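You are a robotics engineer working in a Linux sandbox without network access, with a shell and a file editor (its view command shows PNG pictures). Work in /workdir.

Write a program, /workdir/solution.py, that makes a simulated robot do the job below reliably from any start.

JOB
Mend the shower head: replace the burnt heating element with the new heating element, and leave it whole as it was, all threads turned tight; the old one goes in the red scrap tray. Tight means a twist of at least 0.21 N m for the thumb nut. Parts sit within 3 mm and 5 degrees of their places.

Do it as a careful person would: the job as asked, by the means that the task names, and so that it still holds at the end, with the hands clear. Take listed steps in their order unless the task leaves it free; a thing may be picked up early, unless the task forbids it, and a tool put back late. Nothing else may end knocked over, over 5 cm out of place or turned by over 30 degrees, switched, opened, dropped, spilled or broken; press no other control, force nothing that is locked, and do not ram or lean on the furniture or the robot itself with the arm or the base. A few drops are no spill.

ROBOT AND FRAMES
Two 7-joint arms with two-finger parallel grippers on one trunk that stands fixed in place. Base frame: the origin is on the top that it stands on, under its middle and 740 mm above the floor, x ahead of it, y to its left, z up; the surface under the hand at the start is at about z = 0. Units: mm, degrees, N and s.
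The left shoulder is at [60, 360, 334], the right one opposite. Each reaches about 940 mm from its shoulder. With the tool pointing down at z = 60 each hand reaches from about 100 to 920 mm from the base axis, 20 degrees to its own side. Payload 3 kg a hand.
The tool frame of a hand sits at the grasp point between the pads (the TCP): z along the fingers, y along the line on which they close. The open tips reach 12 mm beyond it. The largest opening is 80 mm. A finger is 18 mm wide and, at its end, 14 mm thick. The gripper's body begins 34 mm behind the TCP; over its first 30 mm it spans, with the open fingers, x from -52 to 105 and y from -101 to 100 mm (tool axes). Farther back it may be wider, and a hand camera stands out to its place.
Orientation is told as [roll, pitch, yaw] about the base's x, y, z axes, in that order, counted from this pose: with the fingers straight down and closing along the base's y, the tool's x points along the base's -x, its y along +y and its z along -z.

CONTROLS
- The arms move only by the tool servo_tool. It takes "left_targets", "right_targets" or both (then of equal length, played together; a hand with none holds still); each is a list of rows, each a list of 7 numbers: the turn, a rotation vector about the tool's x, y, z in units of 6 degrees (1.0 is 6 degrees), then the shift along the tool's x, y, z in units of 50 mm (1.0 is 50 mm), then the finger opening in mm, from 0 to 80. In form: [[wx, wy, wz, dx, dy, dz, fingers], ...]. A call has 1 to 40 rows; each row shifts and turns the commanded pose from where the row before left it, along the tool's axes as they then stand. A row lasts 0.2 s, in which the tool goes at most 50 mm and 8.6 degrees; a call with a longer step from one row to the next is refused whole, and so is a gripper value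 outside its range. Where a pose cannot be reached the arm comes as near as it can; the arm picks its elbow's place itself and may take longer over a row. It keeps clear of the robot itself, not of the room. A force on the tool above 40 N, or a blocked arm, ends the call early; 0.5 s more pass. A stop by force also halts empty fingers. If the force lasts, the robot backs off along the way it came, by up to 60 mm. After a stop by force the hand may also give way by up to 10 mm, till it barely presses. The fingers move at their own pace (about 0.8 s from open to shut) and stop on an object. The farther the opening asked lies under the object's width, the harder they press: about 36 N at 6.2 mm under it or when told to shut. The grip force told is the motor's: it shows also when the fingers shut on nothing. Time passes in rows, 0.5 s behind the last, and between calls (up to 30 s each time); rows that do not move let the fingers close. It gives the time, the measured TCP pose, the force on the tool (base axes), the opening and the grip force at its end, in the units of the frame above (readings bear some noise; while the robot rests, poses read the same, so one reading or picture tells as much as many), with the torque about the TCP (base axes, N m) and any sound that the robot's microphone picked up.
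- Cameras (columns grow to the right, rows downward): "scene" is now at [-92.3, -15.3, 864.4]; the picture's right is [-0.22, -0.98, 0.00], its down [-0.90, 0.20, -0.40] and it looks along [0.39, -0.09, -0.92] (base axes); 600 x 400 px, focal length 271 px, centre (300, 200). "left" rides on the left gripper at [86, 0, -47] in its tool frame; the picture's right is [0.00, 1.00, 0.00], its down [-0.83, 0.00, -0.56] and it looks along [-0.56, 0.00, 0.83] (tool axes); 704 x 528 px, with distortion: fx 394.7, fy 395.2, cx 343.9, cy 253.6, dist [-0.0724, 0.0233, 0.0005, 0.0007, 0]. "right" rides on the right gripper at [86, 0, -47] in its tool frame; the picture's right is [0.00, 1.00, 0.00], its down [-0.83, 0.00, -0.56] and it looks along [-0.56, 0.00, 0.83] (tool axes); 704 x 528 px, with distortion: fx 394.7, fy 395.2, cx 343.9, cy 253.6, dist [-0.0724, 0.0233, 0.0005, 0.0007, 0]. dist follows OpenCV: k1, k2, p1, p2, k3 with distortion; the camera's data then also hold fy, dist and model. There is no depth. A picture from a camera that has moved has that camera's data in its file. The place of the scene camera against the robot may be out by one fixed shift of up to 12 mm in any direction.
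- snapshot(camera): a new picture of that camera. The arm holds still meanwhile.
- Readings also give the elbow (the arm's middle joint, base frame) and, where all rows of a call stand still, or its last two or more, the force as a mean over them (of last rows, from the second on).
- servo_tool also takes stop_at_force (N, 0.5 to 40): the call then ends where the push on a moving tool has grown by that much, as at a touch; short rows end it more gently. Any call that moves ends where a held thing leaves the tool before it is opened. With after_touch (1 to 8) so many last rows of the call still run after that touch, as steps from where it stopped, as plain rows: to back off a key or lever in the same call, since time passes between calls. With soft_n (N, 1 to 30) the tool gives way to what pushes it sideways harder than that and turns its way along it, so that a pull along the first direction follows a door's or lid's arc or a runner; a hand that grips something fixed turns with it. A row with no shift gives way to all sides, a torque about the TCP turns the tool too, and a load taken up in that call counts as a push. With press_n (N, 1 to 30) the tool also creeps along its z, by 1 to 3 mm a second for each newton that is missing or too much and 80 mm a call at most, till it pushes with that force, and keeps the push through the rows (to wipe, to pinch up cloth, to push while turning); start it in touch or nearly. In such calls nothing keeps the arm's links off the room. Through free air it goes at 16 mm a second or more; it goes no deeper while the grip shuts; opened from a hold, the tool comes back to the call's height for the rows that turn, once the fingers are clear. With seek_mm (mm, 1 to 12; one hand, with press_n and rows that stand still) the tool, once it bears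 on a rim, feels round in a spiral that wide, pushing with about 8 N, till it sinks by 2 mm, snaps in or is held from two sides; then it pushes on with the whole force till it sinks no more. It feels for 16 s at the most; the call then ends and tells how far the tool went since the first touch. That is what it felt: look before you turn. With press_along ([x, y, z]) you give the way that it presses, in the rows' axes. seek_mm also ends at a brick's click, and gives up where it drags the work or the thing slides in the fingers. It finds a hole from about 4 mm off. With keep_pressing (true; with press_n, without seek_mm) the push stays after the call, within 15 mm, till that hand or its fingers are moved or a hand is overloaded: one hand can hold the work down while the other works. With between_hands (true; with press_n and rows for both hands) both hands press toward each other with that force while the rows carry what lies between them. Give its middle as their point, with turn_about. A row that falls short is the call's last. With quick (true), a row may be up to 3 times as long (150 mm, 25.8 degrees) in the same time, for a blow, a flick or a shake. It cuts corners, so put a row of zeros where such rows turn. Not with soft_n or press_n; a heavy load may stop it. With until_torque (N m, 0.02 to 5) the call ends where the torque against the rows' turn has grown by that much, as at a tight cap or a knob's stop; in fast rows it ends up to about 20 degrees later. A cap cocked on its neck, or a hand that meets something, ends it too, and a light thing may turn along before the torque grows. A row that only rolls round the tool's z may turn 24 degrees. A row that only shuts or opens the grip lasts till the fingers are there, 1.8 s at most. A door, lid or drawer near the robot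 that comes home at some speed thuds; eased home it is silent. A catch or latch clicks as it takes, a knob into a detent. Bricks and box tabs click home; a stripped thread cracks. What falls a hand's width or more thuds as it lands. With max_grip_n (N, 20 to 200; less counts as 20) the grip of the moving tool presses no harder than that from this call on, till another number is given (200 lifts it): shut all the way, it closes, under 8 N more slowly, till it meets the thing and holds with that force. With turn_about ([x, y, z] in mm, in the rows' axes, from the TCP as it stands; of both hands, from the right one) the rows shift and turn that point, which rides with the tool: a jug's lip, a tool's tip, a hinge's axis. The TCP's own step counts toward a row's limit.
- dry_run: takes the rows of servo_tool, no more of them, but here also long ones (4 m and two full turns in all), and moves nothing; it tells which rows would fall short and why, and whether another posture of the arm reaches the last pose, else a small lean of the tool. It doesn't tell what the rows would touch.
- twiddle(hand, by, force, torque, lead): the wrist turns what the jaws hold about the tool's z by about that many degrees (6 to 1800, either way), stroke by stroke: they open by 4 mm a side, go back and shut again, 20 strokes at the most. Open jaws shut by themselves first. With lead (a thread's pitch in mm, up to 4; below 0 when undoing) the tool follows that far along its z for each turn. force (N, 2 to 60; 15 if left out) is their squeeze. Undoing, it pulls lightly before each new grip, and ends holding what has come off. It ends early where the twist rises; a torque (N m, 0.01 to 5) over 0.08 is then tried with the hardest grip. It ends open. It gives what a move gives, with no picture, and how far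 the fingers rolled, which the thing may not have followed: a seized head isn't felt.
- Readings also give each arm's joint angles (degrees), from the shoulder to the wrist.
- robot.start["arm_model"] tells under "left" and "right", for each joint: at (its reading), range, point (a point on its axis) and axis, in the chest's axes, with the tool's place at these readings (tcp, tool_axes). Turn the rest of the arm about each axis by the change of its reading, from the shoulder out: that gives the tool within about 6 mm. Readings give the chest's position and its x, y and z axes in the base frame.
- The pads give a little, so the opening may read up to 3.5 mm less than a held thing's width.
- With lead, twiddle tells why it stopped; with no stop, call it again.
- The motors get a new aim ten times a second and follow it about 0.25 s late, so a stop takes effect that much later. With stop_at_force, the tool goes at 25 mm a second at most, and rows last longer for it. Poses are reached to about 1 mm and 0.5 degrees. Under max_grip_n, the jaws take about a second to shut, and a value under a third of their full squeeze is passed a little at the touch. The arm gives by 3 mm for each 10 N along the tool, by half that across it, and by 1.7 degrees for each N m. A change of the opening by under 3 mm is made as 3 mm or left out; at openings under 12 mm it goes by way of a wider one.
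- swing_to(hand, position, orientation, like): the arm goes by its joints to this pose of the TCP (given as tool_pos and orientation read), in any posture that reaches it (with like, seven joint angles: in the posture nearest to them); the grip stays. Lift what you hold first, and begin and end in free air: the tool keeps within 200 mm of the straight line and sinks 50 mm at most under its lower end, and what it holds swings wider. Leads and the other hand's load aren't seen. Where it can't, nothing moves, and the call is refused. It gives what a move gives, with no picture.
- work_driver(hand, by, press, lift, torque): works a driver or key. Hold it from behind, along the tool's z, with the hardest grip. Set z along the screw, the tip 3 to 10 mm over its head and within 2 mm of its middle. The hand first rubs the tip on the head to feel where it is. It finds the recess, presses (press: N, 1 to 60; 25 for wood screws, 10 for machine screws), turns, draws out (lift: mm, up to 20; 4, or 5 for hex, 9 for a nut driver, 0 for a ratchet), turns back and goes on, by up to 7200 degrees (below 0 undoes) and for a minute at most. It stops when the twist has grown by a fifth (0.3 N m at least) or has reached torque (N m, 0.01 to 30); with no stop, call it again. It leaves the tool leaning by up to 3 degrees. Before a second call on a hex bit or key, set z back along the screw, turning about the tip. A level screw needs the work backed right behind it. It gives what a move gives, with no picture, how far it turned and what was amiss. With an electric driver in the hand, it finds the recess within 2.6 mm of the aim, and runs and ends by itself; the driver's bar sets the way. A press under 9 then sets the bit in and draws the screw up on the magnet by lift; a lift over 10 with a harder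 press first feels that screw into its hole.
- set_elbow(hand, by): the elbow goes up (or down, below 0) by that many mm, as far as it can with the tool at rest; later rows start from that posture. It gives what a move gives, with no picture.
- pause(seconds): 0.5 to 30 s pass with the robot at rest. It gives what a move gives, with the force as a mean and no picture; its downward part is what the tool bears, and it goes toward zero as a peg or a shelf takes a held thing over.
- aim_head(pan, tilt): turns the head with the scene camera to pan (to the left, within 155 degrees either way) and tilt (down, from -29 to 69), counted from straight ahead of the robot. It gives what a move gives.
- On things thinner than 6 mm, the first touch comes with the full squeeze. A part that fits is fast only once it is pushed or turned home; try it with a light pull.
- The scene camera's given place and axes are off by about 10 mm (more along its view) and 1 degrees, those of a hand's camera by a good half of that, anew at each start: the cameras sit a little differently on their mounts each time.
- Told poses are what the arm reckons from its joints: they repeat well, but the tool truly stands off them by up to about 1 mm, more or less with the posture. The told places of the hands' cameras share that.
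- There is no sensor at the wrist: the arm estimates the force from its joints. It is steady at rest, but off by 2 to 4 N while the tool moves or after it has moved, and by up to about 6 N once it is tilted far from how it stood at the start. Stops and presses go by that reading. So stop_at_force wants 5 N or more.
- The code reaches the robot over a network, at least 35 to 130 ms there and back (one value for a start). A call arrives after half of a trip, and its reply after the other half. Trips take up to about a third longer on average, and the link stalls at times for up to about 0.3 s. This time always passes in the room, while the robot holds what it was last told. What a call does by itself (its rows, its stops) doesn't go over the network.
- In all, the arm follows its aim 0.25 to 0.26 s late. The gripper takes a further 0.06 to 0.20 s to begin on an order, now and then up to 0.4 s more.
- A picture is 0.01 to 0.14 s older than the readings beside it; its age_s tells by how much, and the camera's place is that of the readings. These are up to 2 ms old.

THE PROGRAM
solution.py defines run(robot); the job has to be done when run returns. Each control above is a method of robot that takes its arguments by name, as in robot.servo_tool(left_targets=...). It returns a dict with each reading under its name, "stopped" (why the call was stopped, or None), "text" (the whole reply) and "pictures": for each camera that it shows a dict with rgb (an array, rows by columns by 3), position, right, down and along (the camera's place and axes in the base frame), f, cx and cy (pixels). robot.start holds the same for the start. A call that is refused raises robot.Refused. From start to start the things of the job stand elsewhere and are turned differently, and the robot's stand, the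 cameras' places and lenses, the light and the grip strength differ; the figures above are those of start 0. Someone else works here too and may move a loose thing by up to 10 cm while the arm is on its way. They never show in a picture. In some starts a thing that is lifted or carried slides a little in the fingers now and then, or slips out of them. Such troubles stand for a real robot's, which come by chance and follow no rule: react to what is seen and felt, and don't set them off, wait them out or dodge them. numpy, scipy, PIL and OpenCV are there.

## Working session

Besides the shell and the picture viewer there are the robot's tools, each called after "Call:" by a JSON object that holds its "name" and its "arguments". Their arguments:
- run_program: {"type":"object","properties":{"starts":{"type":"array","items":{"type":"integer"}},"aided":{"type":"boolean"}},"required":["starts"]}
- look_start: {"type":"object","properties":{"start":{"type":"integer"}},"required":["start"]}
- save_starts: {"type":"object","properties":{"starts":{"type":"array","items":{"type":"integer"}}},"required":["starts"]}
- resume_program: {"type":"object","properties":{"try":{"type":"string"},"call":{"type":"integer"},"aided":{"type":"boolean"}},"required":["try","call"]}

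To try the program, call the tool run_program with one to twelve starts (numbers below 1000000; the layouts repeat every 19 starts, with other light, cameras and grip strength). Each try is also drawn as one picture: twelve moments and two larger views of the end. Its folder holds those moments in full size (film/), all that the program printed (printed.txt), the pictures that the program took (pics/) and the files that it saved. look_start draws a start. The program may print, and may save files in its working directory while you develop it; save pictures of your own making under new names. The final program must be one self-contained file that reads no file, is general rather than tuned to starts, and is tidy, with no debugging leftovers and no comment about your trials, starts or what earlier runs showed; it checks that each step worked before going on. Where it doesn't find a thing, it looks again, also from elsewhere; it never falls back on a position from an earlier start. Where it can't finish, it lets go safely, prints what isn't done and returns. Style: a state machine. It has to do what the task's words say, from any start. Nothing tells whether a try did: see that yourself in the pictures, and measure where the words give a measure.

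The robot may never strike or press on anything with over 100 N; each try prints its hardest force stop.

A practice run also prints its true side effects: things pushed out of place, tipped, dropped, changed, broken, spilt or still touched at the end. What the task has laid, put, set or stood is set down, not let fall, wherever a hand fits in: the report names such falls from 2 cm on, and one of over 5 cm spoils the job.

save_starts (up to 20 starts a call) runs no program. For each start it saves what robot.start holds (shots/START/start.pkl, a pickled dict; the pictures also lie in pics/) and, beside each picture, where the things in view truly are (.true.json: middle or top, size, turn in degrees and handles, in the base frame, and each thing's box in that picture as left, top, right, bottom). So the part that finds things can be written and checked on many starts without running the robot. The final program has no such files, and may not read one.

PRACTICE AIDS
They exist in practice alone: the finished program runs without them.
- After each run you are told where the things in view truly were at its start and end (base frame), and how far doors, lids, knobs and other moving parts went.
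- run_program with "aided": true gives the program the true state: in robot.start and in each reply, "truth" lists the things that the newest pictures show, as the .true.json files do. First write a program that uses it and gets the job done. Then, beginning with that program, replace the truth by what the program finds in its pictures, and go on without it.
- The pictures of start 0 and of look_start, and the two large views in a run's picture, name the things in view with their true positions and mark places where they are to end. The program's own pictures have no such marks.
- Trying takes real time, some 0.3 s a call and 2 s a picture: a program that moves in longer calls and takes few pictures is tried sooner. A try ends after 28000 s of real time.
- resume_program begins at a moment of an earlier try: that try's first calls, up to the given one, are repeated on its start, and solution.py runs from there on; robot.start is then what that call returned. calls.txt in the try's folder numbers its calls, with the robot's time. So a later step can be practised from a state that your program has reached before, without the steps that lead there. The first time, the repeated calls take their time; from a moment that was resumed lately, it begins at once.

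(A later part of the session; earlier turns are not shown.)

```bash
cd /workdir; cat src/c_room.py src/d_arm.py
```

```text
# --------------------------------------------------------------------------- room for the hand

def box_points(*spans):
    """Points on the faces of a box with these spans along x, y and z."""
    ticks = [np.linspace(low, high, math.ceil((high - low) / 20) + 1) for low, high in spans]
    points = np.stack(np.meshgrid(*ticks), -1).reshape(-1, 3)
    return points[np.any((points == np.min(spans, axis=1)) | (points == np.max(spans, axis=1)), axis=1)]


WRIST = np.array([0.0, 0.0, -207.0])   # where the last two joints meet, in the tool's frame
GRIPPER = np.vstack([box_points((-22, 22), (-90, 90), (-126, -34)),     # body
                     box_points((-13, 13), (-101, 101), (-126, -34)),   # its rounded ends
                     box_points((-52, -30), (-20, 20), (-85, -45)),     # box on its back
                     box_points((70, 105), (-22, 22), (-80, -38)),      # camera
                     *(55 * RIM - depth * UP for depth in (130, 160, 190, 220, 250, 275))])
WRIST_BULGE = np.vstack([65 * RIM - 25 * UP, 35 * RIM - 62 * UP])


def hand_points(at, axes, opening, shoulder):
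    """Points on the hand and wrist, for arrays of tool places and axes."""
    finger = np.vstack([box_points((-9, 9), (opening / 2, opening / 2 + 14), (-8, 12)),
                        box_points((-9, 9), (opening / 2 + 8, opening / 2 + 26), (-34, -20))])
    rigid = at[:, None] + np.vstack([GRIPPER, finger, finger * [1, -1, 1]]) @ axes.transpose(0, 2, 1)
    wrist, along = at + axes @ WRIST, axes[:, :, 2]
    forearm = (0.8 * shoulder + 0.2 * wrist) * [1, 1, 0] + 640 * UP - wrist
    bulge = wrist + 88 * unit(forearm - along * np.sum(forearm * along, axis=1, keepdims=True))
    return np.concatenate([rigid, bulge[:, None] + WRIST_BULGE], axis=1)


def widened(heights, beside, above):
    """A height map with a margin beside and above all that stands on the bench."""
    return cv2.dilate(heights + np.float32(above) * (heights > 0), disc(beside / Bench.CELL))


class Bench:
    """How high the fixed things stand on the bench, on a grid, and where its mat lies bare."""
    CELL = 4.0
    GRID = level_grid(np.array([320.0, 0, 0]), 480, 800, CELL)

    def __init__(self, view, head, loose, shoulders):
        """From a scene picture; `loose` lists (place, radius) of the things that will be tracked apart."""
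        bare = view.colour_at('mat', self.GRID) > 0.5
        for at, radius in loose:
            bare |= self.distance(at) < radius + 25
        bare = cv2.morphologyEx(bare.astype(np.uint8), cv2.MORPH_CLOSE, disc(1))
        _, patch, sizes, _ = cv2.connectedComponentsWithStats(cv2.morphologyEx(bare, cv2.MORPH_OPEN, disc(2)))
        bare = (patch > 0) & (sizes[patch, 4] > 1500)
        # The furniture begins where the mat ends; gaps between its legs and the head's outline do not count.
        ahead = self.GRID[..., 0]
        front = np.maximum(np.max(ahead * bare, axis=0), head[0] + 110).astype(np.float32)[None]
        front = cv2.morphologyEx(front, cv2.MORPH_OPEN, np.ones((1, 41), np.uint8))
        depth = ahead - cv2.morphologyEx(front, cv2.MORPH_CLOSE, np.ones((1, 15), np.uint8)) + 8
        pipe = ~bare & (self.distance(head) < PIPE_REACH) & (ahead > head[0] + BOWL_RADIUS)
        furniture = np.where(depth > 0, np.minimum(120 + 1.1 * depth, 275), PIPE_TOP * pipe).astype(np.float32)
        self.overhead = widened(furniture, 26, 12)
        self.furniture = furniture
        # The arms keep clear of the robot's mast and of each other's feet by themselves; it is only tight there.
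        self.robot = np.float32(900) * (self.distance(np.zeros(3)) < 90)
        for shoulder in shoulders:
            self.robot[self.distance(shoulder) < 125] = 400
        free = bare & (self.furniture + self.robot == 0)
        self.elbow_room = self.CELL * cv2.distanceTransform(free.astype(np.uint8), cv2.DIST_L2, 5)

    def distance(self, point):
        return np.hypot(self.GRID[..., 0] - point[0], self.GRID[..., 1] - point[1])

    def read(self, values, points):
        cells = np.round((points[..., :2] - self.GRID[0, 0, :2]) / self.CELL).astype(int)
        return values[np.clip(cells[..., 0], 0, values.shape[0] - 1), np.clip(cells[..., 1], 0, values.shape[1] - 1)]

    def skyline(self, posts, tray):
        """The least height for the hand, with three growing margins, among the furniture,
        the tray and posts given as (place, radius, top)."""
        heights = self.furniture
        for at, radius, top in posts:
            heights = np.maximum(heights, np.float32(top) * (self.distance(at) < radius + 1))
        if tray is not None:
            over = np.all(np.abs(tray.inverse()(self.GRID)[..., :2]) < np.array(TRAY_SIZE) / 2, axis=2)
            heights = np.maximum(heights, np.float32(TRAY_RIM) * over)
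        return widened(heights, 4, 3), widened(heights, 12, 6), np.maximum(widened(heights, 26, 12), self.robot)

    def crowding(self, skyline, points):
        """For each set of hand points: 0 with room to spare, 1 or 2 in a narrow place, infinite where it touches."""
        touches, *tight = (np.any(points[..., 2] < self.read(heights, points) + 0.5, axis=-1) for heights in skyline)
        return np.where(touches, np.inf, np.sum(tight, axis=0))

    def headroom(self, points):
        """How far these points must be raised to pass over the furniture."""
        return np.max(self.read(self.overhead, points) - points[..., 2])

# --------------------------------------------------------------------------- the arms

FINGERS_DOWN = np.diag([-1.0, 1.0, -1.0])
TRAVEL = 225.0   # an empty hand crosses the bench at this height
REST_POSTURE = [0, -40, 0, 126, 0, 94, 0]   # joint angles with the elbow straight back
STROKE = 270.0   # degrees that the wrist rolls in one stroke on the nut


class Dropped(Exception):
    """The part has left the fingers."""


class Blocked(Exception):
    """A move met something or fell short."""


def tool_axes(angles):
    """The tool's axes for [roll, pitch, yaw], or for an array of them."""
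    return Rotation.from_euler('xyz', angles, degrees=True).as_matrix() @ FINGERS_DOWN


def wrapped(angle):
    return (angle + 180) % 360 - 180


def level_axes(tool):
    """Upright axes whose y is the line on which the fingers close."""
    across = unit(tool.axes[:, 1] * LEVEL)
    return np.column_stack([np.cross(across, UP), across, UP])


def at_height(pose, height):
    return Pose(np.append(pose.at[:2], height), pose.axes)


class Arm:
    """One arm with its gripper and its camera."""

    def __init__(self, robot, side):
        self.robot, self.side = robot, side
        model = robot.start['arm_model'][side]
        self.shoulder = np.array(robot.start['chest position']) + model['point'][1]
        self.reply = robot.start
        self.aim = self.pose          # the commanded pose, from which rows count
        self.opening = 80.0
        self.holding = None           # the part in the fingers
        self.mount = np.zeros(6)      # its camera's mounting error
        self.head = None              # the head's axis as this arm sees it
        self.resting = False

    def reads(self, name):
        return np.array(self.reply[f'{self.side}_{name}'], float)

    @property
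    def pose(self):
        return Pose(self.reads('tool_pos'), tool_axes(self.reads('orientation')))

    @property
    def gap(self):
        return float(self.reads('finger_gap'))

    def look(self):
        return View(self.robot.snapshot(camera=self.side)['pictures'][self.side], self.mount)

    def bearing(self, at):
        """The yaw of the line from the shoulder to a point."""
        return np.degrees(np.arctan2(at[..., 1] - self.shoulder[1], at[..., 0] - self.shoulder[0]))

    def stance(self, at, tilt=0.0, swivel=0.0):
        """The tool at a point, tilted with the fingers back toward the shoulder, and swivelled from there."""
        return Pose(np.array(at, float), tool_axes([0, tilt, self.bearing(at) + swivel]))

    def polar(self, pose):
        """A pose as distance and bearing from the shoulder, height, roll, tilt and swivel."""
        roll, tilt, yaw = Rotation.from_matrix(pose.axes @ FINGERS_DOWN).as_euler('xyz', degrees=True)
        bearing = self.bearing(pose.at)
        return np.array([math.dist(pose.at[:2], self.shoulder[:2]), bearing, pose.at[2], roll, tilt,
                         wrapped(yaw - bearing)])

    def between(self, start, end, shares):
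        """Poses on the way between two; the way bends round the shoulder, which keeps it in reach."""
        first = self.polar(start)
        way = first + np.outer(shares, self.polar(end) - first)
        distance, bearing, height, roll, tilt, swivel = way.T
        places = np.column_stack([self.shoulder[0] + distance * np.cos(np.radians(bearing)),
                                  self.shoulder[1] + distance * np.sin(np.radians(bearing)), height])
        return [Pose(*pose) for pose in zip(places, tool_axes(np.column_stack([roll, tilt, bearing + swivel])))]

    def rows(self, poses, start=None):
        steps = [before.inverse() @ after for before, after in zip([start or self.aim, *poses], poses)]
        return [[*map(float, Rotation.from_matrix(step.axes).as_rotvec(degrees=True) / 6), *map(float, step.at / 50),
                 self.opening] for step in steps]

    def route(self, stops, pace):
        """Poses through the stops, at most `pace` mm and 8 degrees apart, easing in and out of each."""
        poses = []
        for start, end in zip([self.aim, *stops], stops):
            fine = np.array(self.rows(self.between(start, end, np.linspace(0.1, 1, 10)), start))
            count = 10 * max(np.linalg.norm(fine[:, :3], axis=1).max() * 6 / 8,
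                             np.linalg.norm(fine[:, 3:6], axis=1).max() * 50 / pace)
            weights = np.array([0.3, 0.7, *[1.0] * max(0, math.ceil(count - 2)), 0.7, 0.3] if count > 0.3 else [1.0])
            poses += self.between(start, end, np.cumsum(weights) / weights.sum())
        return poses

    def can_reach(self, *stops):
        poses = [pose for start, end in zip([self.aim, *stops], stops)
                 for pose in self.between(start, end, [1 / 4, 2 / 4, 3 / 4, 1])]
        try:
            return 'every row is in reach' in self.robot.dry_run(**{f'{self.side}_targets': self.rows(poses)})['text']
        except self.robot.Refused:
            return False

    def send(self, rows, **options):
        """Play rows; True if they all ran. A stop that was not asked for is raised."""
        self.resting = False
        for first in range(0, len(rows), 40):
            batch = rows[first:first + 40]
            self.reply = self.robot.servo_tool(**{f'{self.side}_targets': batch}, **options)
            for row in np.array(batch, float):
                self.aim = self.aim @ Pose(50 * row[3:6], turn(6 * row[:3]))
            short = 'out of reach' in self.reply['text']
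            if self.reply['stopped'] or short or 'press_n' in options:
                self.aim = self.pose
            if self.holding and self.gap < self.holding.width - 7:
                self.holding = None
                raise Dropped()
            if short or (self.reply['stopped'] and not options):
                raise Blocked(self.reply['stopped'] or 'a pose is out of reach')
            if self.reply['stopped']:
                return False
        return True

    def slide(self, *stops, pace):
        """Move without feeling for a touch."""
        self.send(self.rows(self.route(stops, pace)))

    def go(self, *stops, pace=45.0):
        """Move to a pose in free air."""
        self.slide(*stops, pace=pace)
        drift = self.aim.inverse() @ self.pose   # rows are counted from the aim, so keep it true
        self.aim = self.aim @ Pose(0.3 * drift.at, turn(0.3 * Rotation.from_matrix(drift.axes).as_rotvec(degrees=True)))

    def feel(self, goal, force=7.0):
        """Move slowly, and more so over the last 8 mm; True if nothing was touched on the way."""
        length = max(np.linalg.norm(goal.at - self.aim.at), 1e-3)
        left = [0.0]
        while left[-1] < length:
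            left.append(left[-1] + (2 if left[-1] < 8 else 5))
        shares = 1 - np.array(left[-2::-1]) / length
        return self.send(self.rows(self.between(self.aim, goal, shares)), stop_at_force=force)

    def seek(self, width):
        """Press down and feel round for the hole."""
        self.send([[0, 0, 0, 0, 0, 0, self.opening]] * 3, press_n=8, seek_mm=width,
                  press_along=[float(x) for x in -UP @ self.aim.axes])

    def roll(self, angle, sink=0.0, step=24.0, **options):
        """Roll about the tool's z while sinking along it; True if nothing ended the roll early."""
        count = math.ceil(abs(angle) / step)
        return self.send([[0, 0, angle / count / 6, 0, 0, sink / count / 50, self.opening]] * count, **options)

    def grip(self, part, force=200):
        """Shut the fingers; True if they hold something as wide as the part."""
        self.opening = 0.0
        self.send(self.rows([self.aim]), max_grip_n=force)
        self.holding = part if -4 < self.gap - part.width < 2.5 else None
        return self.holding is not None

    def open(self, opening):
        self.holding, self.opening = None, float(opening)
        self.send(self.rows([self.aim]))

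    def rest(self):
        """Up in front of its own shoulder, clear of the bench and of the other arm."""
        if not self.resting:
            self.opening = 80.0
            aside = self.stance(self.shoulder * LEVEL + [320, 0, 540])
            above = at_height(self.aim, max(self.aim.at[2], TRAVEL))
            self.go(*([above, aside] if self.can_reach(above, aside) else [above]))
            self.reply = self.robot.swing_to(hand=self.side, position=aside.at.tolist(), orientation=[0, 0, 0],
                                             like=REST_POSTURE)
            self.aim = aside
            self.resting = True
```

```bash
cd /workdir; cat src/e_plan.py
```

```text
# --------------------------------------------------------------------------- what is where, and how to move it

class Place(Enum):
    BENCH = auto()
    TRAY = auto()
    ROD = auto()


@dataclass
class Move:
    """One part's way from where it is to a goal. `grasp` and `release` are the tool's poses."""
    part: Part
    goal: Place
    arm: Arm
    grasp: Pose
    release: Pose
    cost: float


def opening_for(part):
    return part.width + 17


def distinct(stances, apart, most):
    """The first few of these (cost, tool pose) that put the end of the gripper's body that many mm apart."""
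    chosen = []
    for cost, tool in stances:
        if all(math.dist(tool([0, 100, 0]), other([0, 100, 0])) > apart for _, other in chosen):
            chosen.append((cost, tool))
        if len(chosen) == most:
            break
    return chosen


class World:
    """The things of the job, as last seen."""

    def __init__(self, arms, bench, head, tray):
        self.arms, self.bench, self.head, self.tray = arms, bench, head, tray
        self.stack = [BURNT, CORE, FILTER, SPRAY, NUT, CAP]      # seated on the rod, from the bottom up
        self.mended = [ELEMENT, CORE, FILTER, SPRAY, NUT, CAP]
        self.loose = {}                                          # the poses of the other parts

    def forget(self, part):
        self.stack = [other for other in self.stack if other is not part]
        self.loose.pop(part, None)

    def pose_of(self, part):
        return upright(*self.head[:2], part.seat) if part in self.stack else self.loose[part]

    def place_of(self, pose):
        if math.dist(pose.at[:2], self.head[:2]) < 8:
            return Place.ROD
        inside = np.all(np.abs(self.tray.inverse()(pose.at)[:2]) < np.array(TRAY_SIZE) / 2)
        return Place.TRAY if inside else Place.BENCH

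    def next_task(self):
        """The part to move next and its goal, or None when the job is done."""
        if self.stack != self.mended[:len(self.stack)]:
            return self.stack[-1], Place.TRAY if self.stack[-1] is BURNT else Place.BENCH
        if BURNT not in self.loose or self.place_of(self.loose[BURNT]) is not Place.TRAY:
            return BURNT, Place.TRAY
        if len(self.stack) < len(self.mended):
            return self.mended[len(self.stack)], Place.ROD
        return None

    def posts(self, but):
        """The loose parts as (place, radius, top)."""
        return [(pose.at, part.radius, pose.at[2] + part.height) for part, pose in self.loose.items() if part is not but]

    def skyline(self, part, place):
        """What the hand must keep clear of while it has this part at that place."""
        posts = self.posts(but=part)
        if place is not Place.ROD:
            posts += [(self.head, BOWL_RADIUS, BOWL_RIM), (self.head, 10, ROD_TOP)]
            posts += [(self.head, p.radius, p.seat + p.height) for p in self.stack if p.seat < part.seat]
        return self.bench.skyline(posts, None if place is Place.TRAY else self.tray)

    def stances(self, arm, part, feet, place, tilt):
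        """(cost, tool pose) for holding the part upright at any of these feet, the cheapest first."""
        swivels = np.arange(-135.0, 136, 15 if len(feet) > 1 else 5)
        at = np.repeat(feet + part.hold * UP, len(swivels), axis=0)
        swivels = np.tile(swivels, len(feet))
        axes = tool_axes(np.column_stack([0 * swivels, tilt + 0 * swivels, arm.bearing(at) + swivels]))
        stretch = np.linalg.norm((at + axes @ WRIST - arm.shoulder) * LEVEL, axis=1)
        cost = 0.6 * np.abs(swivels) + 3 * np.maximum(np.abs(stretch - 540) - 150, 0)
        cost += np.linalg.norm((at - self.head) * LEVEL, axis=1)
        within = (stretch > 345) & (stretch < 760) & (np.linalg.norm((at - arm.shoulder) * LEVEL, axis=1) > 200)
        order = [index for index in np.argsort(cost) if within[index]]
        skyline, stances = self.skyline(part, place), []
        for first in range(0, len(order), 200):
            some = order[first:first + 200]
            crowding = self.bench.crowding(skyline, hand_points(at[some], axes[some], opening_for(part), arm.shoulder))
            stances += [(cost[i] + 150 * c, Pose(at[i], axes[i])) for i, c in zip(some, crowding) if c < np.inf]
            if np.sum(crowding == 0) > 30:
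                break
        return sorted(stances, key=lambda stance: stance[0])

    def claim(self, part, feet, place):
        """Points that the part and the hand will take up at the best of these feet."""
        ways = [(cost, arm, tool) for arm in self.arms for cost, tool in self.stances(arm, part, feet, place, part.tilt)[:1]]
        if not ways:
            return np.empty((0, 3))
        _, arm, tool = min(ways, key=lambda way: way[0])
        hand = hand_points(tool.at[None], tool.axes[None], opening_for(part), arm.shoulder)[0]
        return np.vstack([hand, tool.at * LEVEL, tool.at * LEVEL + (part.radius + 10) * RIM])

    def free_places(self, part, claimed):
        """Bare places on the mat where the part stands clear of all else and of the claimed points."""
        feet = level_grid(BENCH_MIDDLE, 200, 720, 20).reshape(-1, 3)
        feet = feet[self.bench.read(self.bench.elbow_room, feet) > part.radius + 22]
        others = [(self.head, 95), (self.tray.at, 60), *(post[:2] for post in self.posts(but=part)),
                  *((point, -10) for point in claimed[claimed[:, 2] < part.height + 15])]
        for at, radius in others:
            feet = feet[np.linalg.norm((feet - at) * LEVEL, axis=1) > radius + part.radius + 45]
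        return feet

    def parking_places(self, part):
        """Free places for the part; the elements and the parts under it, which are harder to place, choose first."""
        claimed = [np.empty((0, 3))]
        if ELEMENT in self.loose and part is not ELEMENT:
            claimed.append(self.claim(ELEMENT, self.loose[ELEMENT].at[None], Place.BENCH))
        for other in self.stack[:-1] if BURNT in self.stack else []:
            if other is BURNT:
                claimed.append(self.claim(BURNT, self.tray(TRAY_FLOOR * UP)[None], Place.TRAY))
            else:
                claimed.append(self.claim(other, self.free_places(other, np.vstack(claimed)), Place.BENCH))
        return self.free_places(part, np.vstack(claimed))

    def feet_at(self, part, goal, tilt):
        if goal is not Place.BENCH:
            return (self.head + part.seat * UP if goal is Place.ROD else self.tray(TRAY_FLOOR * UP))[None]
        feet = self.parking_places(part)
        if tilt != part.tilt:   # it must stand where the hand can take it up again for the rod
            onward = [tool.at * LEVEL for arm in self.arms for _, tool in self.stances(arm, part, feet, goal, part.tilt)]
            feet = np.unique(np.reshape(onward, (-1, 3)), axis=0)
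        return feet

    def moves(self, part, goal):
        """Ways to bring the part to its goal, the best first, and then ways to a better place on the bench."""
        pose = self.pose_of(part)
        place = self.place_of(pose)
        for goal in dict.fromkeys([goal, Place.BENCH]):
            for tilt in [part.tilt] if Place.ROD in (place, goal) else [0.0, 18.0, 32.0, SLANT, -15.0]:
                feet, moves = self.feet_at(part, goal, tilt), []
                for arm in self.arms:
                    grasps = distinct(self.stances(arm, part, pose.at[None], place, tilt), 22, 10)
                    releases = distinct(self.stances(arm, part, feet, goal, tilt), 45, 5) if grasps else []
                    moves += [Move(part, goal, arm, grasp, release, first + second + 100 * arm.resting)
                              for first, grasp in grasps for second, release in releases]
                yield from sorted(moves, key=lambda move: move.cost)

    def crossing(self, arm, start, end, part=None):
        """The poses between which the hand crosses from above `start` to above `end`, with or without a part."""
        height = TRAVEL if part is None else ROD_TOP + 8 + part.hold
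        way = arm.between(at_height(start, height), at_height(end, height), np.linspace(0, 1, 25))
        at, axes = np.array([pose.at for pose in way]), np.array([pose.axes for pose in way])
        points = hand_points(at, axes, 80, arm.shoulder)
        if part is not None:
            points = np.concatenate([points, at[:, None] + part.radius * RIM - part.hold * UP], axis=1)
        height += max(0, self.bench.headroom(points))
        return [at_height(start, max(height, start.at[2])), at_height(end, max(height, end.at[2]))]
```

```bash
cd /workdir; cat src/f_job.py src/z_debug.py
```

```text
# --------------------------------------------------------------------------- the job

HOVER = 75.0          # the hand looks at a part from this far above its grasp
SEEN = 0.4            # share of a part's edges that must show for it to count as found
NUT_GRIP = 28.0       # N; the jaws slip round the nut before they can harm its thread
NUT_TWIST = 0.33      # N m, with a margin over TIGHT for the error of the reading
PATIENCE = 8          # setbacks with one part before the job is given up


class State(Enum):
    SURVEY = auto()
    CALIBRATE = auto()
    CHOOSE = auto()
    APPROACH = auto()
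    GRASP = auto()
    UNSCREW = auto()
    CARRY = auto()
    SET_DOWN = auto()
    FIT = auto()
    SCREW = auto()
    LET_GO = auto()
    SEARCH = auto()
    BACK_OFF = auto()
    FINISH = auto()
    GIVE_UP = auto()
    END = auto()


class Job:
    """The state machine. Each state is a method that returns the next state."""

    def __init__(self, robot):
        self.robot = robot
        self.arms = [Arm(robot, 'left'), Arm(robot, 'right')]
        self.scene_mount = np.zeros(6)
        self.rough_head = None
        self.world = None
        self.part = None        # the part being worked on
        self.move = None
        self.in_hand = None     # the held part's pose in the tool's frame
        self.setbacks = Counter()
        self.trouble = None

    def run(self):
        state = State.SURVEY
        while state is not State.END:
            try:
                state = getattr(self, state.name.lower())()
            except Dropped:
                state = self.setback('it slipped out of the fingers', State.SEARCH)
            except (Blocked, self.robot.Refused) as error:
                state = self.setback(error, State.BACK_OFF)

    def setback(self, what, then):
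        self.trouble = f'{self.part.name if self.part else "looking round"}: {what}'
        print(self.trouble)
        self.setbacks[self.part] += 1
        return then if self.setbacks[self.part] <= PATIENCE else State.GIVE_UP

    def overview(self):
        """A picture of the whole bench, with the arms out of the way."""
        for arm in self.arms:
            arm.rest()
        return View(self.robot.snapshot(camera='scene')['pictures']['scene'], self.scene_mount)

    def make_way_for(self, arm):
        for other in self.arms:
            if other is not arm:
                other.rest()

    def survey(self):
        """Find the shower head."""
        for pan in (0, 20, -20):
            self.robot.aim_head(pan=pan, tilt=65)
            self.rough_head = find_head(self.overview())
            if self.rough_head is not None:
                return State.CALIBRATE
        return self.setback('the shower head was not found', State.GIVE_UP)

    def calibrate(self):
        """Let each hand's camera measure the spray head from several sides, then map the bench."""
        for arm in self.arms:
            self.make_way_for(arm)
            arm.mount, sightings = np.zeros(6), []
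            guess = upright(*self.rough_head[:2], SPRAY.seat)
            for tilt, swivel in ((0, -125), (SLANT, -35), (SLANT, 35), (0, 125), (0, 60), (SLANT, 0), (0, -60)):
                stance = arm.stance(guess.at * LEVEL + (TRAVEL + 10) * UP, tilt, swivel)
                if len(sightings) < 4 and arm.can_reach(stance):
                    arm.go(stance)
                    view = arm.look()
                    found = find_nozzles(view, guess, 15 if sightings else 39)
                    if found:
                        sightings.append((view, *found))
                        guess = upright(*found[0].at[:2], SPRAY.seat)
            if len(sightings) >= 2:
                arm.mount, arm.head = calibrate(sightings)
        arms = [arm for arm in self.arms if arm.head is not None]
        if not arms:
            return self.setback('the hands could not make out the spray head', State.SURVEY)
        head = np.mean([arm.head for arm in arms], axis=0)
        view = self.overview()
        self.scene_mount[3:] += (head - self.rough_head) @ view.told.axes
        view.remount(self.scene_mount)
        tray = find_tray(view, BENCH_MIDDLE, 600)
        element, share = find_standing(view, ELEMENT, BENCH_MIDDLE, 600)
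        bench = Bench(view, head, [(element.at, ELEMENT.radius), (tray.at, 70)], [arm.shoulder for arm in self.arms])
        self.world = World(arms, bench, head, tray)
        self.world.loose[ELEMENT] = element
        return State.CHOOSE

    def choose(self):
        """Pick the next part, and an arm and a way for it."""
        task = self.world.next_task()
        if task is None:
            return State.FINISH
        self.part, goal = task
        if self.part not in self.world.stack and self.part not in self.world.loose:
            return State.SEARCH
        out_of_reach = []
        for move in self.world.moves(self.part, goal):
            arm = move.arm
            if move.grasp in out_of_reach or move.release in out_of_reach:
                continue
            self.make_way_for(arm)
            there = [*self.world.crossing(arm, arm.aim, move.grasp), move.grasp]
            if arm.can_reach(*there, *self.world.crossing(arm, move.grasp, move.release, self.part), move.release):
                self.move = move
                return State.APPROACH
            out_of_reach.append(move.release if arm.can_reach(*there) else move.grasp)
        return self.setback('no hand can get at it', State.GIVE_UP)

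    def approach(self):
        """Go above the part and see where exactly it is."""
        arm, part, world = self.move.arm, self.part, self.world
        arm.opening = opening_for(part)
        hover = self.move.grasp.shifted(HOVER * UP)
        if math.dist(arm.aim.at[:2], hover.at[:2]) > 10 or np.trace(arm.aim.axes.T @ hover.axes) < 2.97:
            arm.go(*world.crossing(arm, arm.aim, hover), hover)
        else:
            arm.go(hover)
        expected = world.pose_of(part)
        if not self.see(arm, part, expected):
            return self.setback('it is not where it was', State.SEARCH)
        pose = world.pose_of(part)
        if np.linalg.norm(pose.at - expected.at) > 8:
            return State.CHOOSE
        foot = arm.head * LEVEL + pose.at[2] * UP if world.place_of(pose) is Place.ROD else pose.at
        self.move.grasp = Pose(foot + part.hold * UP, self.move.grasp.axes)
        return State.GRASP

    def see(self, arm, part, expected):
        """Look for the part at and round the pose expected, and take down where it is; False if it is not seen."""
        view, world = arm.look(), self.world
        world.forget(part)
        if world.place_of(expected) is Place.ROD:
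            pose, share = fit_edges(view, part, upright(*arm.head[:2], expected.at[2]), (1, 1, 2, 0, 0, 0))
            if share > SEEN:
                world.stack.append(part)
            return share > SEEN
        pose, share = fit_edges(view, part, slide_to_edges(view, part, expected, 12), (3, 3, 0, 0, 0, 0))
        if share < SEEN:
            pose, share = find_standing(view, part, expected.at, 120)
        if share > SEEN:
            world.loose[part] = pose
        return share > SEEN

    def grasp(self):
        arm, part, grasp = self.move.arm, self.part, self.move.grasp
        arm.go(grasp.shifted((part.height - part.hold + 22) * UP), pace=25)
        if not arm.feel(grasp, force=10):
            return self.setback('the fingers met something on the way down', State.BACK_OFF)
        if not arm.grip(part):
            return self.setback(f'the fingers shut to {arm.gap:.0f} mm', State.BACK_OFF)
        self.in_hand = grasp.inverse() @ Pose(grasp.at - part.hold * UP, level_axes(grasp))
        on_thread = part is NUT and self.world.place_of(grasp) is Place.ROD
        return State.UNSCREW if on_thread else State.CARRY

    def regrip_nut(self, arm, swivel, force):
        """Open, roll the wrist back to that swivel and take the nut again."""
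        arm.open(NUT.width + 12)
        arm.roll(arm.polar(arm.aim)[5] - swivel)
        height = np.clip(arm.aim.at[2], NUT.seat + NUT.hold, THREAD_START + NUT.hold)
        arm.go(arm.stance(arm.head * LEVEL + height * UP, 0, swivel))
        if not arm.grip(NUT, force):
            raise Blocked(f'the fingers shut to {arm.gap:.0f} mm')
        arm.head = arm.head + 0.3 * (arm.pose.at - arm.head) * LEVEL   # the nut draws the jaws to the true axis

    def unscrew(self):
        """Undo the nut stroke by stroke, till a light pull lifts it."""
        arm = self.move.arm
        for _ in range(16):
            self.regrip_nut(arm, -STROKE / 2, 200)
            arm.roll(-STROKE, sink=-THREAD_PITCH * STROKE / 360)
            if arm.aim.at[2] - NUT.hold > THREAD_START - 1:
                held = arm.aim
                if arm.feel(held.shifted(6 * UP), force=9):
                    return State.CARRY
                arm.slide(held, pace=4)
        return self.setback('it does not come off its thread', State.BACK_OFF)

    def carry(self):
        """Lift the part clear of the rod and bring it over its goal."""
        arm, part, release = self.move.arm, self.part, self.move.release
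        self.world.forget(part)
        if self.move.goal is Place.ROD:
            release = self.move.release = Pose(arm.head * LEVEL + release.at[2] * UP, release.axes)
        above, over = self.world.crossing(arm, arm.aim, release, part)
        arm.slide(arm.aim.shifted(12 * UP), pace=4)
        arm.go(above, pace=25)
        arm.go(over, pace=35)
        return State.FIT if self.move.goal is Place.ROD else State.SET_DOWN

    def set_down(self):
        arm, release = self.move.arm, self.move.release
        arm.go(release.shifted(22 * UP), pace=25)
        if arm.feel(release.shifted(-8 * UP), force=6):
            print(f'{self.part.name}: no touch')
        return State.LET_GO

    def fit(self):
        """Thread the part on the rod and bring it down to its seat."""
        arm, part = self.move.arm, self.part
        hover = at_height(self.move.release, ROD_TOP + 8 + part.hold)
        arm.go(hover)
        view = arm.look()
        held = slide_to_edges(view, part, arm.pose @ self.in_hand, 4, rise=4)
        held, share = fit_edges(view, part, held, (2, 0.5, 2, 0.7, 4, 0))
        self.note(view, part, held, share)
        if share > SEEN:
            self.in_hand = arm.pose.inverse() @ held
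        seat = THREAD_START if part is NUT else part.seat
        home = Pose(arm.head * LEVEL + seat * UP, level_axes(hover)) @ self.in_hand.inverse()
        arm.go(home.shifted((ROD_TOP + 4 - seat) * UP), pace=5)
        for _ in range(5):
            arm.feel(home.shifted(-(6 if part is CAP else 3) * UP), force=16 if part is CAP else 6)
            left = arm.pose.at[2] - home.at[2]
            if left < 1.5:
                return State.SCREW if part is NUT else State.LET_GO
            arm.seek(3)
            arm.slide(at_height(home, arm.pose.at[2] + 1), pace=3)
        return self.setback(f'it sticks {left:.0f} mm above its seat', State.GIVE_UP)

    def screw(self):
        """Run the nut down its thread, and tighten it."""
        arm = self.move.arm
        for _ in range(16):
            self.regrip_nut(arm, STROKE / 2, NUT_GRIP)
            ran_on = arm.roll(STROKE, sink=THREAD_PITCH * STROKE / 360, until_torque=0.35)
            if (not ran_on or arm.aim.at[2] < NUT.seat + NUT.hold) and self.tighten(arm):
                return State.LET_GO
        return self.setback('it does not come tight', State.GIVE_UP)

    def tighten(self, arm):
        """Turn the nut in small steps; True once it has been felt to resist with NUT_TWIST."""
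        arm.open(NUT.width + 12)
        arm.roll(arm.polar(arm.aim)[5] - 60)
        arm.roll(15, step=5)
        idle = arm.reads('ft_torque')[2]     # the wrist's own drag in this direction
        arm.grip(NUT, NUT_GRIP)
        for _ in range(20):
            arm.roll(3)
            if arm.reads('ft_torque')[2] - idle > NUT_TWIST:
                return True
        return False

    def let_go(self):
        """Open, rise, and see that the part stands where it was put."""
        arm, part = self.move.arm, self.part
        put = self.move.release.at - part.hold * UP
        arm.open(opening_for(part))
        arm.go(arm.aim.shifted(HOVER * UP), pace=20)
        if not self.see(arm, part, upright(*put)):
            return self.setback('it does not stand where it was put', State.SEARCH)
        return State.CHOOSE

    def search(self):
        arm = self.move.arm
        arm.opening = 80.0
        arm.go(at_height(arm.aim, 300))
        arm.look()
        self.overview()
        return State.GIVE_UP

    def back_off(self):
        return State.GIVE_UP

    def finish(self):
        for arm in self.arms:
            arm.rest()
        print('The shower head is mended.')
        return State.END

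    def give_up(self):
        print(f'Not done: {self.trouble}')
        return State.END


def run(robot):
    Job(robot).run()


# ------------------------------------------------------------------ DEBUG (not part of the final file)
import pickle as _pk, builtins as _bi, traceback as _tb
np.set_printoptions(suppress=True, linewidth=200, precision=1)
_LOG = open('log.txt', 'w')
_D = dict(clock=0.0, n=0, calls=0, truth={}, job=None, rd={})
def log(*a): _bi.print('%6.1f #%d' % (_D['clock'], _D['calls']), *a, file=_LOG, flush=True)
def print(*a): log('PRINT', *a); _bi.print('%.0f' % _D['clock'], *a)
class _Spy:
    def __init__(s, robot): s._r = robot; s.start = robot.start; s.Refused = robot.Refused
    def __getattr__(s, name):
        def call(**k):
            _D['calls'] += 1
            try: rep = getattr(s._r, name)(**k)
            except s.Refused as e: log('REFUSED', name, str(e)[:200]); raise
            _D['clock'] = rep.get('clock', _D['clock'])
            extra = ' / '.join(l for l in rep['text'].split('\n') if not l.startswith(('left_', 'right_', 'clock', 'chest', 'head pan')) and 'joints allow' not in l and 'stops so far' not in l and 'as much as was asked' not in l)[:160]
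            if name == 'servo_tool':
                h = 'left' if 'left_targets' in k else 'right'; _D['rd'] = {a: b for a, b in rep.items() if a not in ('pictures', 'text', 'truth')}
                opts = {a: b for a, b in k.items() if 'targets' not in a and a != 'press_along'}
                log('   ', h[0], len(k[h + '_targets']), opts or '', 'p', rep[h + '_tool_pos'], 'o', rep[h + '_orientation'], 'F', rep[h + '_wrist_force'], 'Tz', rep[h + '_ft_torque'][2], 'gap', rep[h + '_finger_gap'], extra)
            elif name == 'swing_to':
                h = k['hand']; log('    swing', h[0], rep[h + '_tool_pos'], rep[h + '_joint angles'], extra)
            elif name == 'dry_run':
                if 'every row is in reach' not in rep['text']: log('    dry', list(k)[0][0], extra)
            elif name == 'snapshot':
                _D['n'] += 1; cam = k['camera']; job = _D['job']
                t = rep.get('truth') or []
                if isinstance(t, dict): t = t.get('things', t)
                _D['truth'] = {x['name']: x for x in t}
                mount = job.scene_mount if cam == 'scene' else job.arms[cam == 'right'].mount
                pic = dict(rep['pictures'][cam]); pic['rgb'] = cv2.imencode('.png', np.asarray(pic['rgb']))[1]
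                name_ = 'my%03d_%s_%s_%s' % (_D['n'], cam, _D.get('state'), job.part.name.replace(' ', '-') if job.part else '')
                _pk.dump(dict(pic=pic, truth=t, rd=_D['rd'], mount=np.array(mount), heads=[a.head for a in job.arms]), open(name_ + '.pkl', 'wb'))
                log('    snap', name_)
            return rep
        return call
def _true(part):
    names = {ELEMENT: 'heating element', CORE: 'heating chamber'}
    t = _D['truth'].get(names.get(part, part.name))
    return t and 'TRUE %s foot %s tilt %s' % (t['centre'], t['foot_top_z'][0], t['tilt'])
def _state(name):
    f = getattr(Job, name)
    def g(self):
        _D['state'] = name; _D['job'] = self; log(name.upper(), self.part.name if self.part else '')
        nxt = f(self)
        if name == 'choose' and nxt is State.APPROACH:
            m = self.move; log('  move', m.part.name, m.goal.name, m.arm.side, m.grasp.at, m.arm.polar(m.grasp)[4:], '->', m.release.at, m.arm.polar(m.release)[4:], 'cost %d' % m.cost)
        if name == 'calibrate': log('  cal', self.rough_head, [(a.mount.round(2).tolist(), a.head) for a in self.arms])
        return nxt
    setattr(Job, name, g)
for _s in State:
    if _s is not State.END: _state(_s.name.lower())
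def _spy(name, fmt):
    f = globals()[name]
    def g(*a, **k):
        out = f(*a, **k); log('  ', name, fmt(a, out)); return out
    globals()[name] = g
_spy('fit_edges', lambda a, o: '%s %s lean %.1f share %.2f %s' % (a[1].name, o[0].at, o[0].lean, o[1], _true(a[1])))
_spy('find_nozzles', lambda a, o: o and '%s lean %.2f n %d' % (o[0].at, o[0].lean, len(o[1])))
Job.note = lambda self, *a: None
def run(robot):
    try: Job(_Spy(robot)).run()
    except Exception: print(_tb.format_exc()[-900:])
```

```bash
cd /workdir; ls dev runs | head -120; cat dev/lg dev/lib.py dev/m.py dev/sub.py dev/x_stats.py dev/t5.py
```

```text
dev:
base.py
cal0.py
cal1.py
dots.pk
e1.py
e10.py
e11.py
e12.py
e13.py
e14.py
e15.py
e16.py
e17.py
e18.py
e19.py
e2.py
e3.py
e4.py
e5.py
e6.py
e7.py
e8.py
e9.py
kin.py
lg
lib.py
m.py
sub.py
t1.py
t2.py
t3.py
t4.py
t5.py
t6.py
t7.py
unwrap.py
x_reach.py
x_rest.py
x_stats.py

runs:
002_start0
003_start0
004_start0
005_start0
006_start0
007_start0
008_start0
009_start0
010_start0
011_start0
012_start0
013_start0
014_start0
015_start0
016_start0
017_start0
018_start0
018_start1
018_start17
018_start4
019_start0
020_start0
021_start0
022_start0
023_start0
024_start0
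025_start0
025_start1
025_start2
025_start3
026_start11
026_start14
026_start6
026_start7
027_start11
027_start6
027_start7
028_start6
029_start6
030_start0
030_start2
030_start6
031_start1
031_start10
031_start12
031_start13
031_start2
031_start3
031_start4
031_start5
031_start6
031_start7
031_start8
031_start9
#!/bin/sh
# lg run start from to : log lines between two clock times
awk -v a=$3 -v b=$4 '$1+0>=a && $1+0<=b' /workdir/runs/$1_start$2/log.txt | grep -v "snap my" | sed -e 's/heating chamber with seal ring/core/; s/new heating element/element/; s/stop_at_force/saf/; s/the commanded pose is now the measured one//; s/  */ /g; s/, /,/g' | cut -c1-${5:-210}
import glob, pickle, os, numpy as np, cv2
np.set_printoptions(suppress=True, linewidth=160, precision=2)
for f in sorted(glob.glob('/workdir/src/[a-y]_*.py')): exec(compile(open(f).read(), f, 'exec'))
def ld(f, mount=None):
    f = sorted(glob.glob(f))[0]; d = pickle.load(open(f, 'rb'))
    if d['pic']['rgb'].ndim < 3: d['pic']['rgb'] = cv2.imdecode(d['pic']['rgb'], 1)
    if mount is None: mount = d['mount'] if 'mount' in d else M0['left' if '_left_' in f else 'right']
    v = View(d['pic'], mount); v.T = {t['name']: t for t in d['truth'] or []}; v.rd = d['rd']; v.f = f; v.heads = d.get('heads')
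    return v
M0 = {'left': np.array([-0.06,0.27,0.39,-4.19,1.91,-0.98]), 'right': np.array([-0.31,0.19,-0.06,-5.26,2.2,-5.82])}
def draw(v, items, size=380, pad=1.5, text=''):
    part, pose = items[0]
    c = v.pixels(pose(part.height / 2 * UP)); r = max(12, pad * max(part.radius, part.height/2) * v.focal[0] / np.linalg.norm(pose(part.height / 2 * UP) - v.camera.at))
    s = size / (2 * r); A = np.array([[s, 0, size / 2 - s * c[0]], [0, s, size / 2 - s * c[1]]])
    im = cv2.warpAffine(np.ascontiguousarray(v.rgb[:, :, ::-1]), A, (size, size), flags=cv2.INTER_CUBIC)
    for k, (part, pose) in enumerate(items):
        for p in drawn_edges(v, part, pose)[1]:
            cv2.circle(im, tuple(int(a) for a in (A @ [p[0], p[1], 1]) * 4), 5, [(255, 0, 255), (0, 255, 255)][k % 2], -1, cv2.LINE_AA, 2)
    if v.rgb.shape[1] == 704: im = cv2.rotate(im, cv2.ROTATE_180)
    cv2.putText(im, text, (3, 14), 0, 0.45, (255, 255, 0))
    return im
def sheet(ims, cols, name='a'):
    ims = list(ims)
    while len(ims) % cols: ims.append(np.zeros_like(ims[0]))
    cv2.imwrite('/workdir/view/%s.png' % name, np.vstack([np.hstack(ims[i:i + cols]) for i in range(0, len(ims), cols)]))
#!/usr/bin/env python3
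"""mosaic: m.py out cols scale file...   (pkl or png; hand pictures are turned upright)"""
import sys, pickle, cv2, numpy as np, os
out, cols, sc = sys.argv[1], int(sys.argv[2]), float(sys.argv[3])
ims=[]
import glob
items=[]
for f in sys.argv[4:]:
    crop=None
    if '@' in f: f,c=f.split('@'); crop=[int(v) for v in c.split(',')]
    items+=[(g,crop) for g in sorted(glob.glob(f))]
for f,crop in items:
    if f.endswith('.pkl'):
        im=pickle.load(open(f,'rb'))['pic']['rgb']
        im=np.ascontiguousarray((im if im.ndim==3 else cv2.imdecode(im,1))[:,:,::-1])
    else: im=cv2.imread(f)
    if im.shape[1]==704: im=cv2.rotate(im,cv2.ROTATE_180)
    if crop: im=im[crop[1]:crop[3],crop[0]:crop[2]]
    im=cv2.resize(im,None,fx=sc,fy=sc,interpolation=cv2.INTER_CUBIC if sc>1 else cv2.INTER_AREA)
    cv2.putText(im,os.path.basename(f)[:-4],(4,14),0,0.45,(255,255,0),1)
    ims.append(im)
h=max(i.shape[0] for i in ims); w=max(i.shape[1] for i in ims)
ims=[cv2.copyMakeBorder(i,0,h-i.shape[0],0,w-i.shape[1],0) for i in ims]
while len(ims)%cols: ims.append(np.zeros_like(ims[0]))
cv2.imwrite('/workdir/view/'+out+'.png',np.vstack([np.hstack(ims[i:i+cols]) for i in range(0,len(ims),cols)]))
def sub(f, a, b):
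    f = '/workdir/' + f; s = open(f).read(); assert s.count(a) == 1, (f, a, s.count(a)); open(f, 'w').write(s.replace(a, b))

def _search(self):
    _D['state'] = 'search'; log('SEARCH', self.part.name)
    arm, part, w = self.move.arm, self.part, self.world
    arm.open(80); self.robot.pause(seconds=2)
    arm.go(at_height(arm.aim, max(arm.aim.at[2], TRAVEL))); arm.look(); seen = dict(_D['truth'])
    self.overview(); seen.update(_D['truth'])
    t = seen.get({ELEMENT: 'heating element', CORE: 'heating chamber'}.get(part, part.name))
    print('  true', t and (t['centre'], t['tilt'], t['foot_top_z']), seen.get('seal ring', {}).get('centre') if part is CORE else '')
    w.forget(part)
    if t and t['tilt'] < 3 and t['foot_top_z'][0] < 5: w.loose[part] = upright(*t['centre'][:2], t['foot_top_z'][0])
    elif t and t['tilt'] < 5 and abs(t['foot_top_z'][0] - part.seat) < 2: w.stack.append(part)
    else:
        if t:
            c = np.array(t['centre'])
            for a in w.arms:
                for sw in (-100, 0, 100):
                    p = a.stance(c * LEVEL + 215 * UP, 0, sw)
                    if a.can_reach(p): a.go(p); a.look()
                a.rest()
        if part is BURNT: w.loose[BURNT] = w.tray
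        else: w.mended.remove(part)
    return State.CHOOSE
Job.search = _search
exec(open('dev/lib.py').read())
import json,time,types,sys
ims=[]
for k in range(19):
    st=pickle.load(open('shots/%d/start.pkl'%k,'rb')); v=View(st['pictures']['scene']); t0=time.time()
    tr={t['name']:t for t in json.load(open('shots/%d/pics/000_scene.true.json'%k))['things']}
    rb=types.SimpleNamespace(start=st); arms=[Arm(rb,'left'),Arm(rb,'right')]
    for a in arms: a.resting=True
    H=np.array(tr['spray head']['centre'])*[1,1,0]
    v.camera=v.camera.shifted(H-find_head(v))
    el,sh=find_standing(v,ELEMENT,BENCH_MIDDLE,450); tray=find_tray(v,BENCH_MIDDLE,550)
    b=Bench(v,H,[(el.at,18),(tray.at,70)],[a.shoulder for a in arms])
    w=World(arms,b,H,tray); w.loose[ELEMENT]=el; out=[]
    im=np.dstack([np.clip(b.furniture+b.robot,0,255),np.clip(b.elbow_room*4,0,90),v.colour_at('mat',b.GRID)*40]).astype(np.uint8)[::-1,::-1].copy()
    px=lambda p:(int((800-p[1])/4),int((800-p[0])/4))
    cv2.circle(im,px(el.at),4,(0,255,255),-1); cv2.circle(im,px(tray.at),13,(0,0,255),-1)
    while (task:=w.next_task()) and len(out)<16:
        part,goal=task; m=next(w.moves(part,goal),None)
        if not m: out.append('NONE '+part.name); break
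        for a in arms: a.resting=a is not m.arm
        h=w.crossing(m.arm,m.grasp,m.release,part)[0].at[2]-part.hold-186
        out.append('%s%s%s %d%s'%(m.arm.side[0].upper(),part.name.split()[-1][:2],'*'*(m.goal is not goal),m.cost,' +%d'%h if h>1 else ''))
        w.forget(part)
        if m.goal is Place.ROD: w.stack.append(part)
        else: w.loose[part]=upright(*(m.release.at-part.hold*UP)); cv2.circle(im,px(m.release.at),int(part.radius/4),(255,255,255),-1)
        t=m.grasp if part is ELEMENT else m.release
        if goal is not Place.ROD or part is ELEMENT: cv2.line(im,px(t.at),px(t(WRIST if part.tilt else 60*RIM[0])),(255,0,255) if m.arm.side=='left' else (255,255,0))
    print(k,*out,round(time.time()-t0,1),sep='|')
    ims.append(im)
sheet(ims,4)
```

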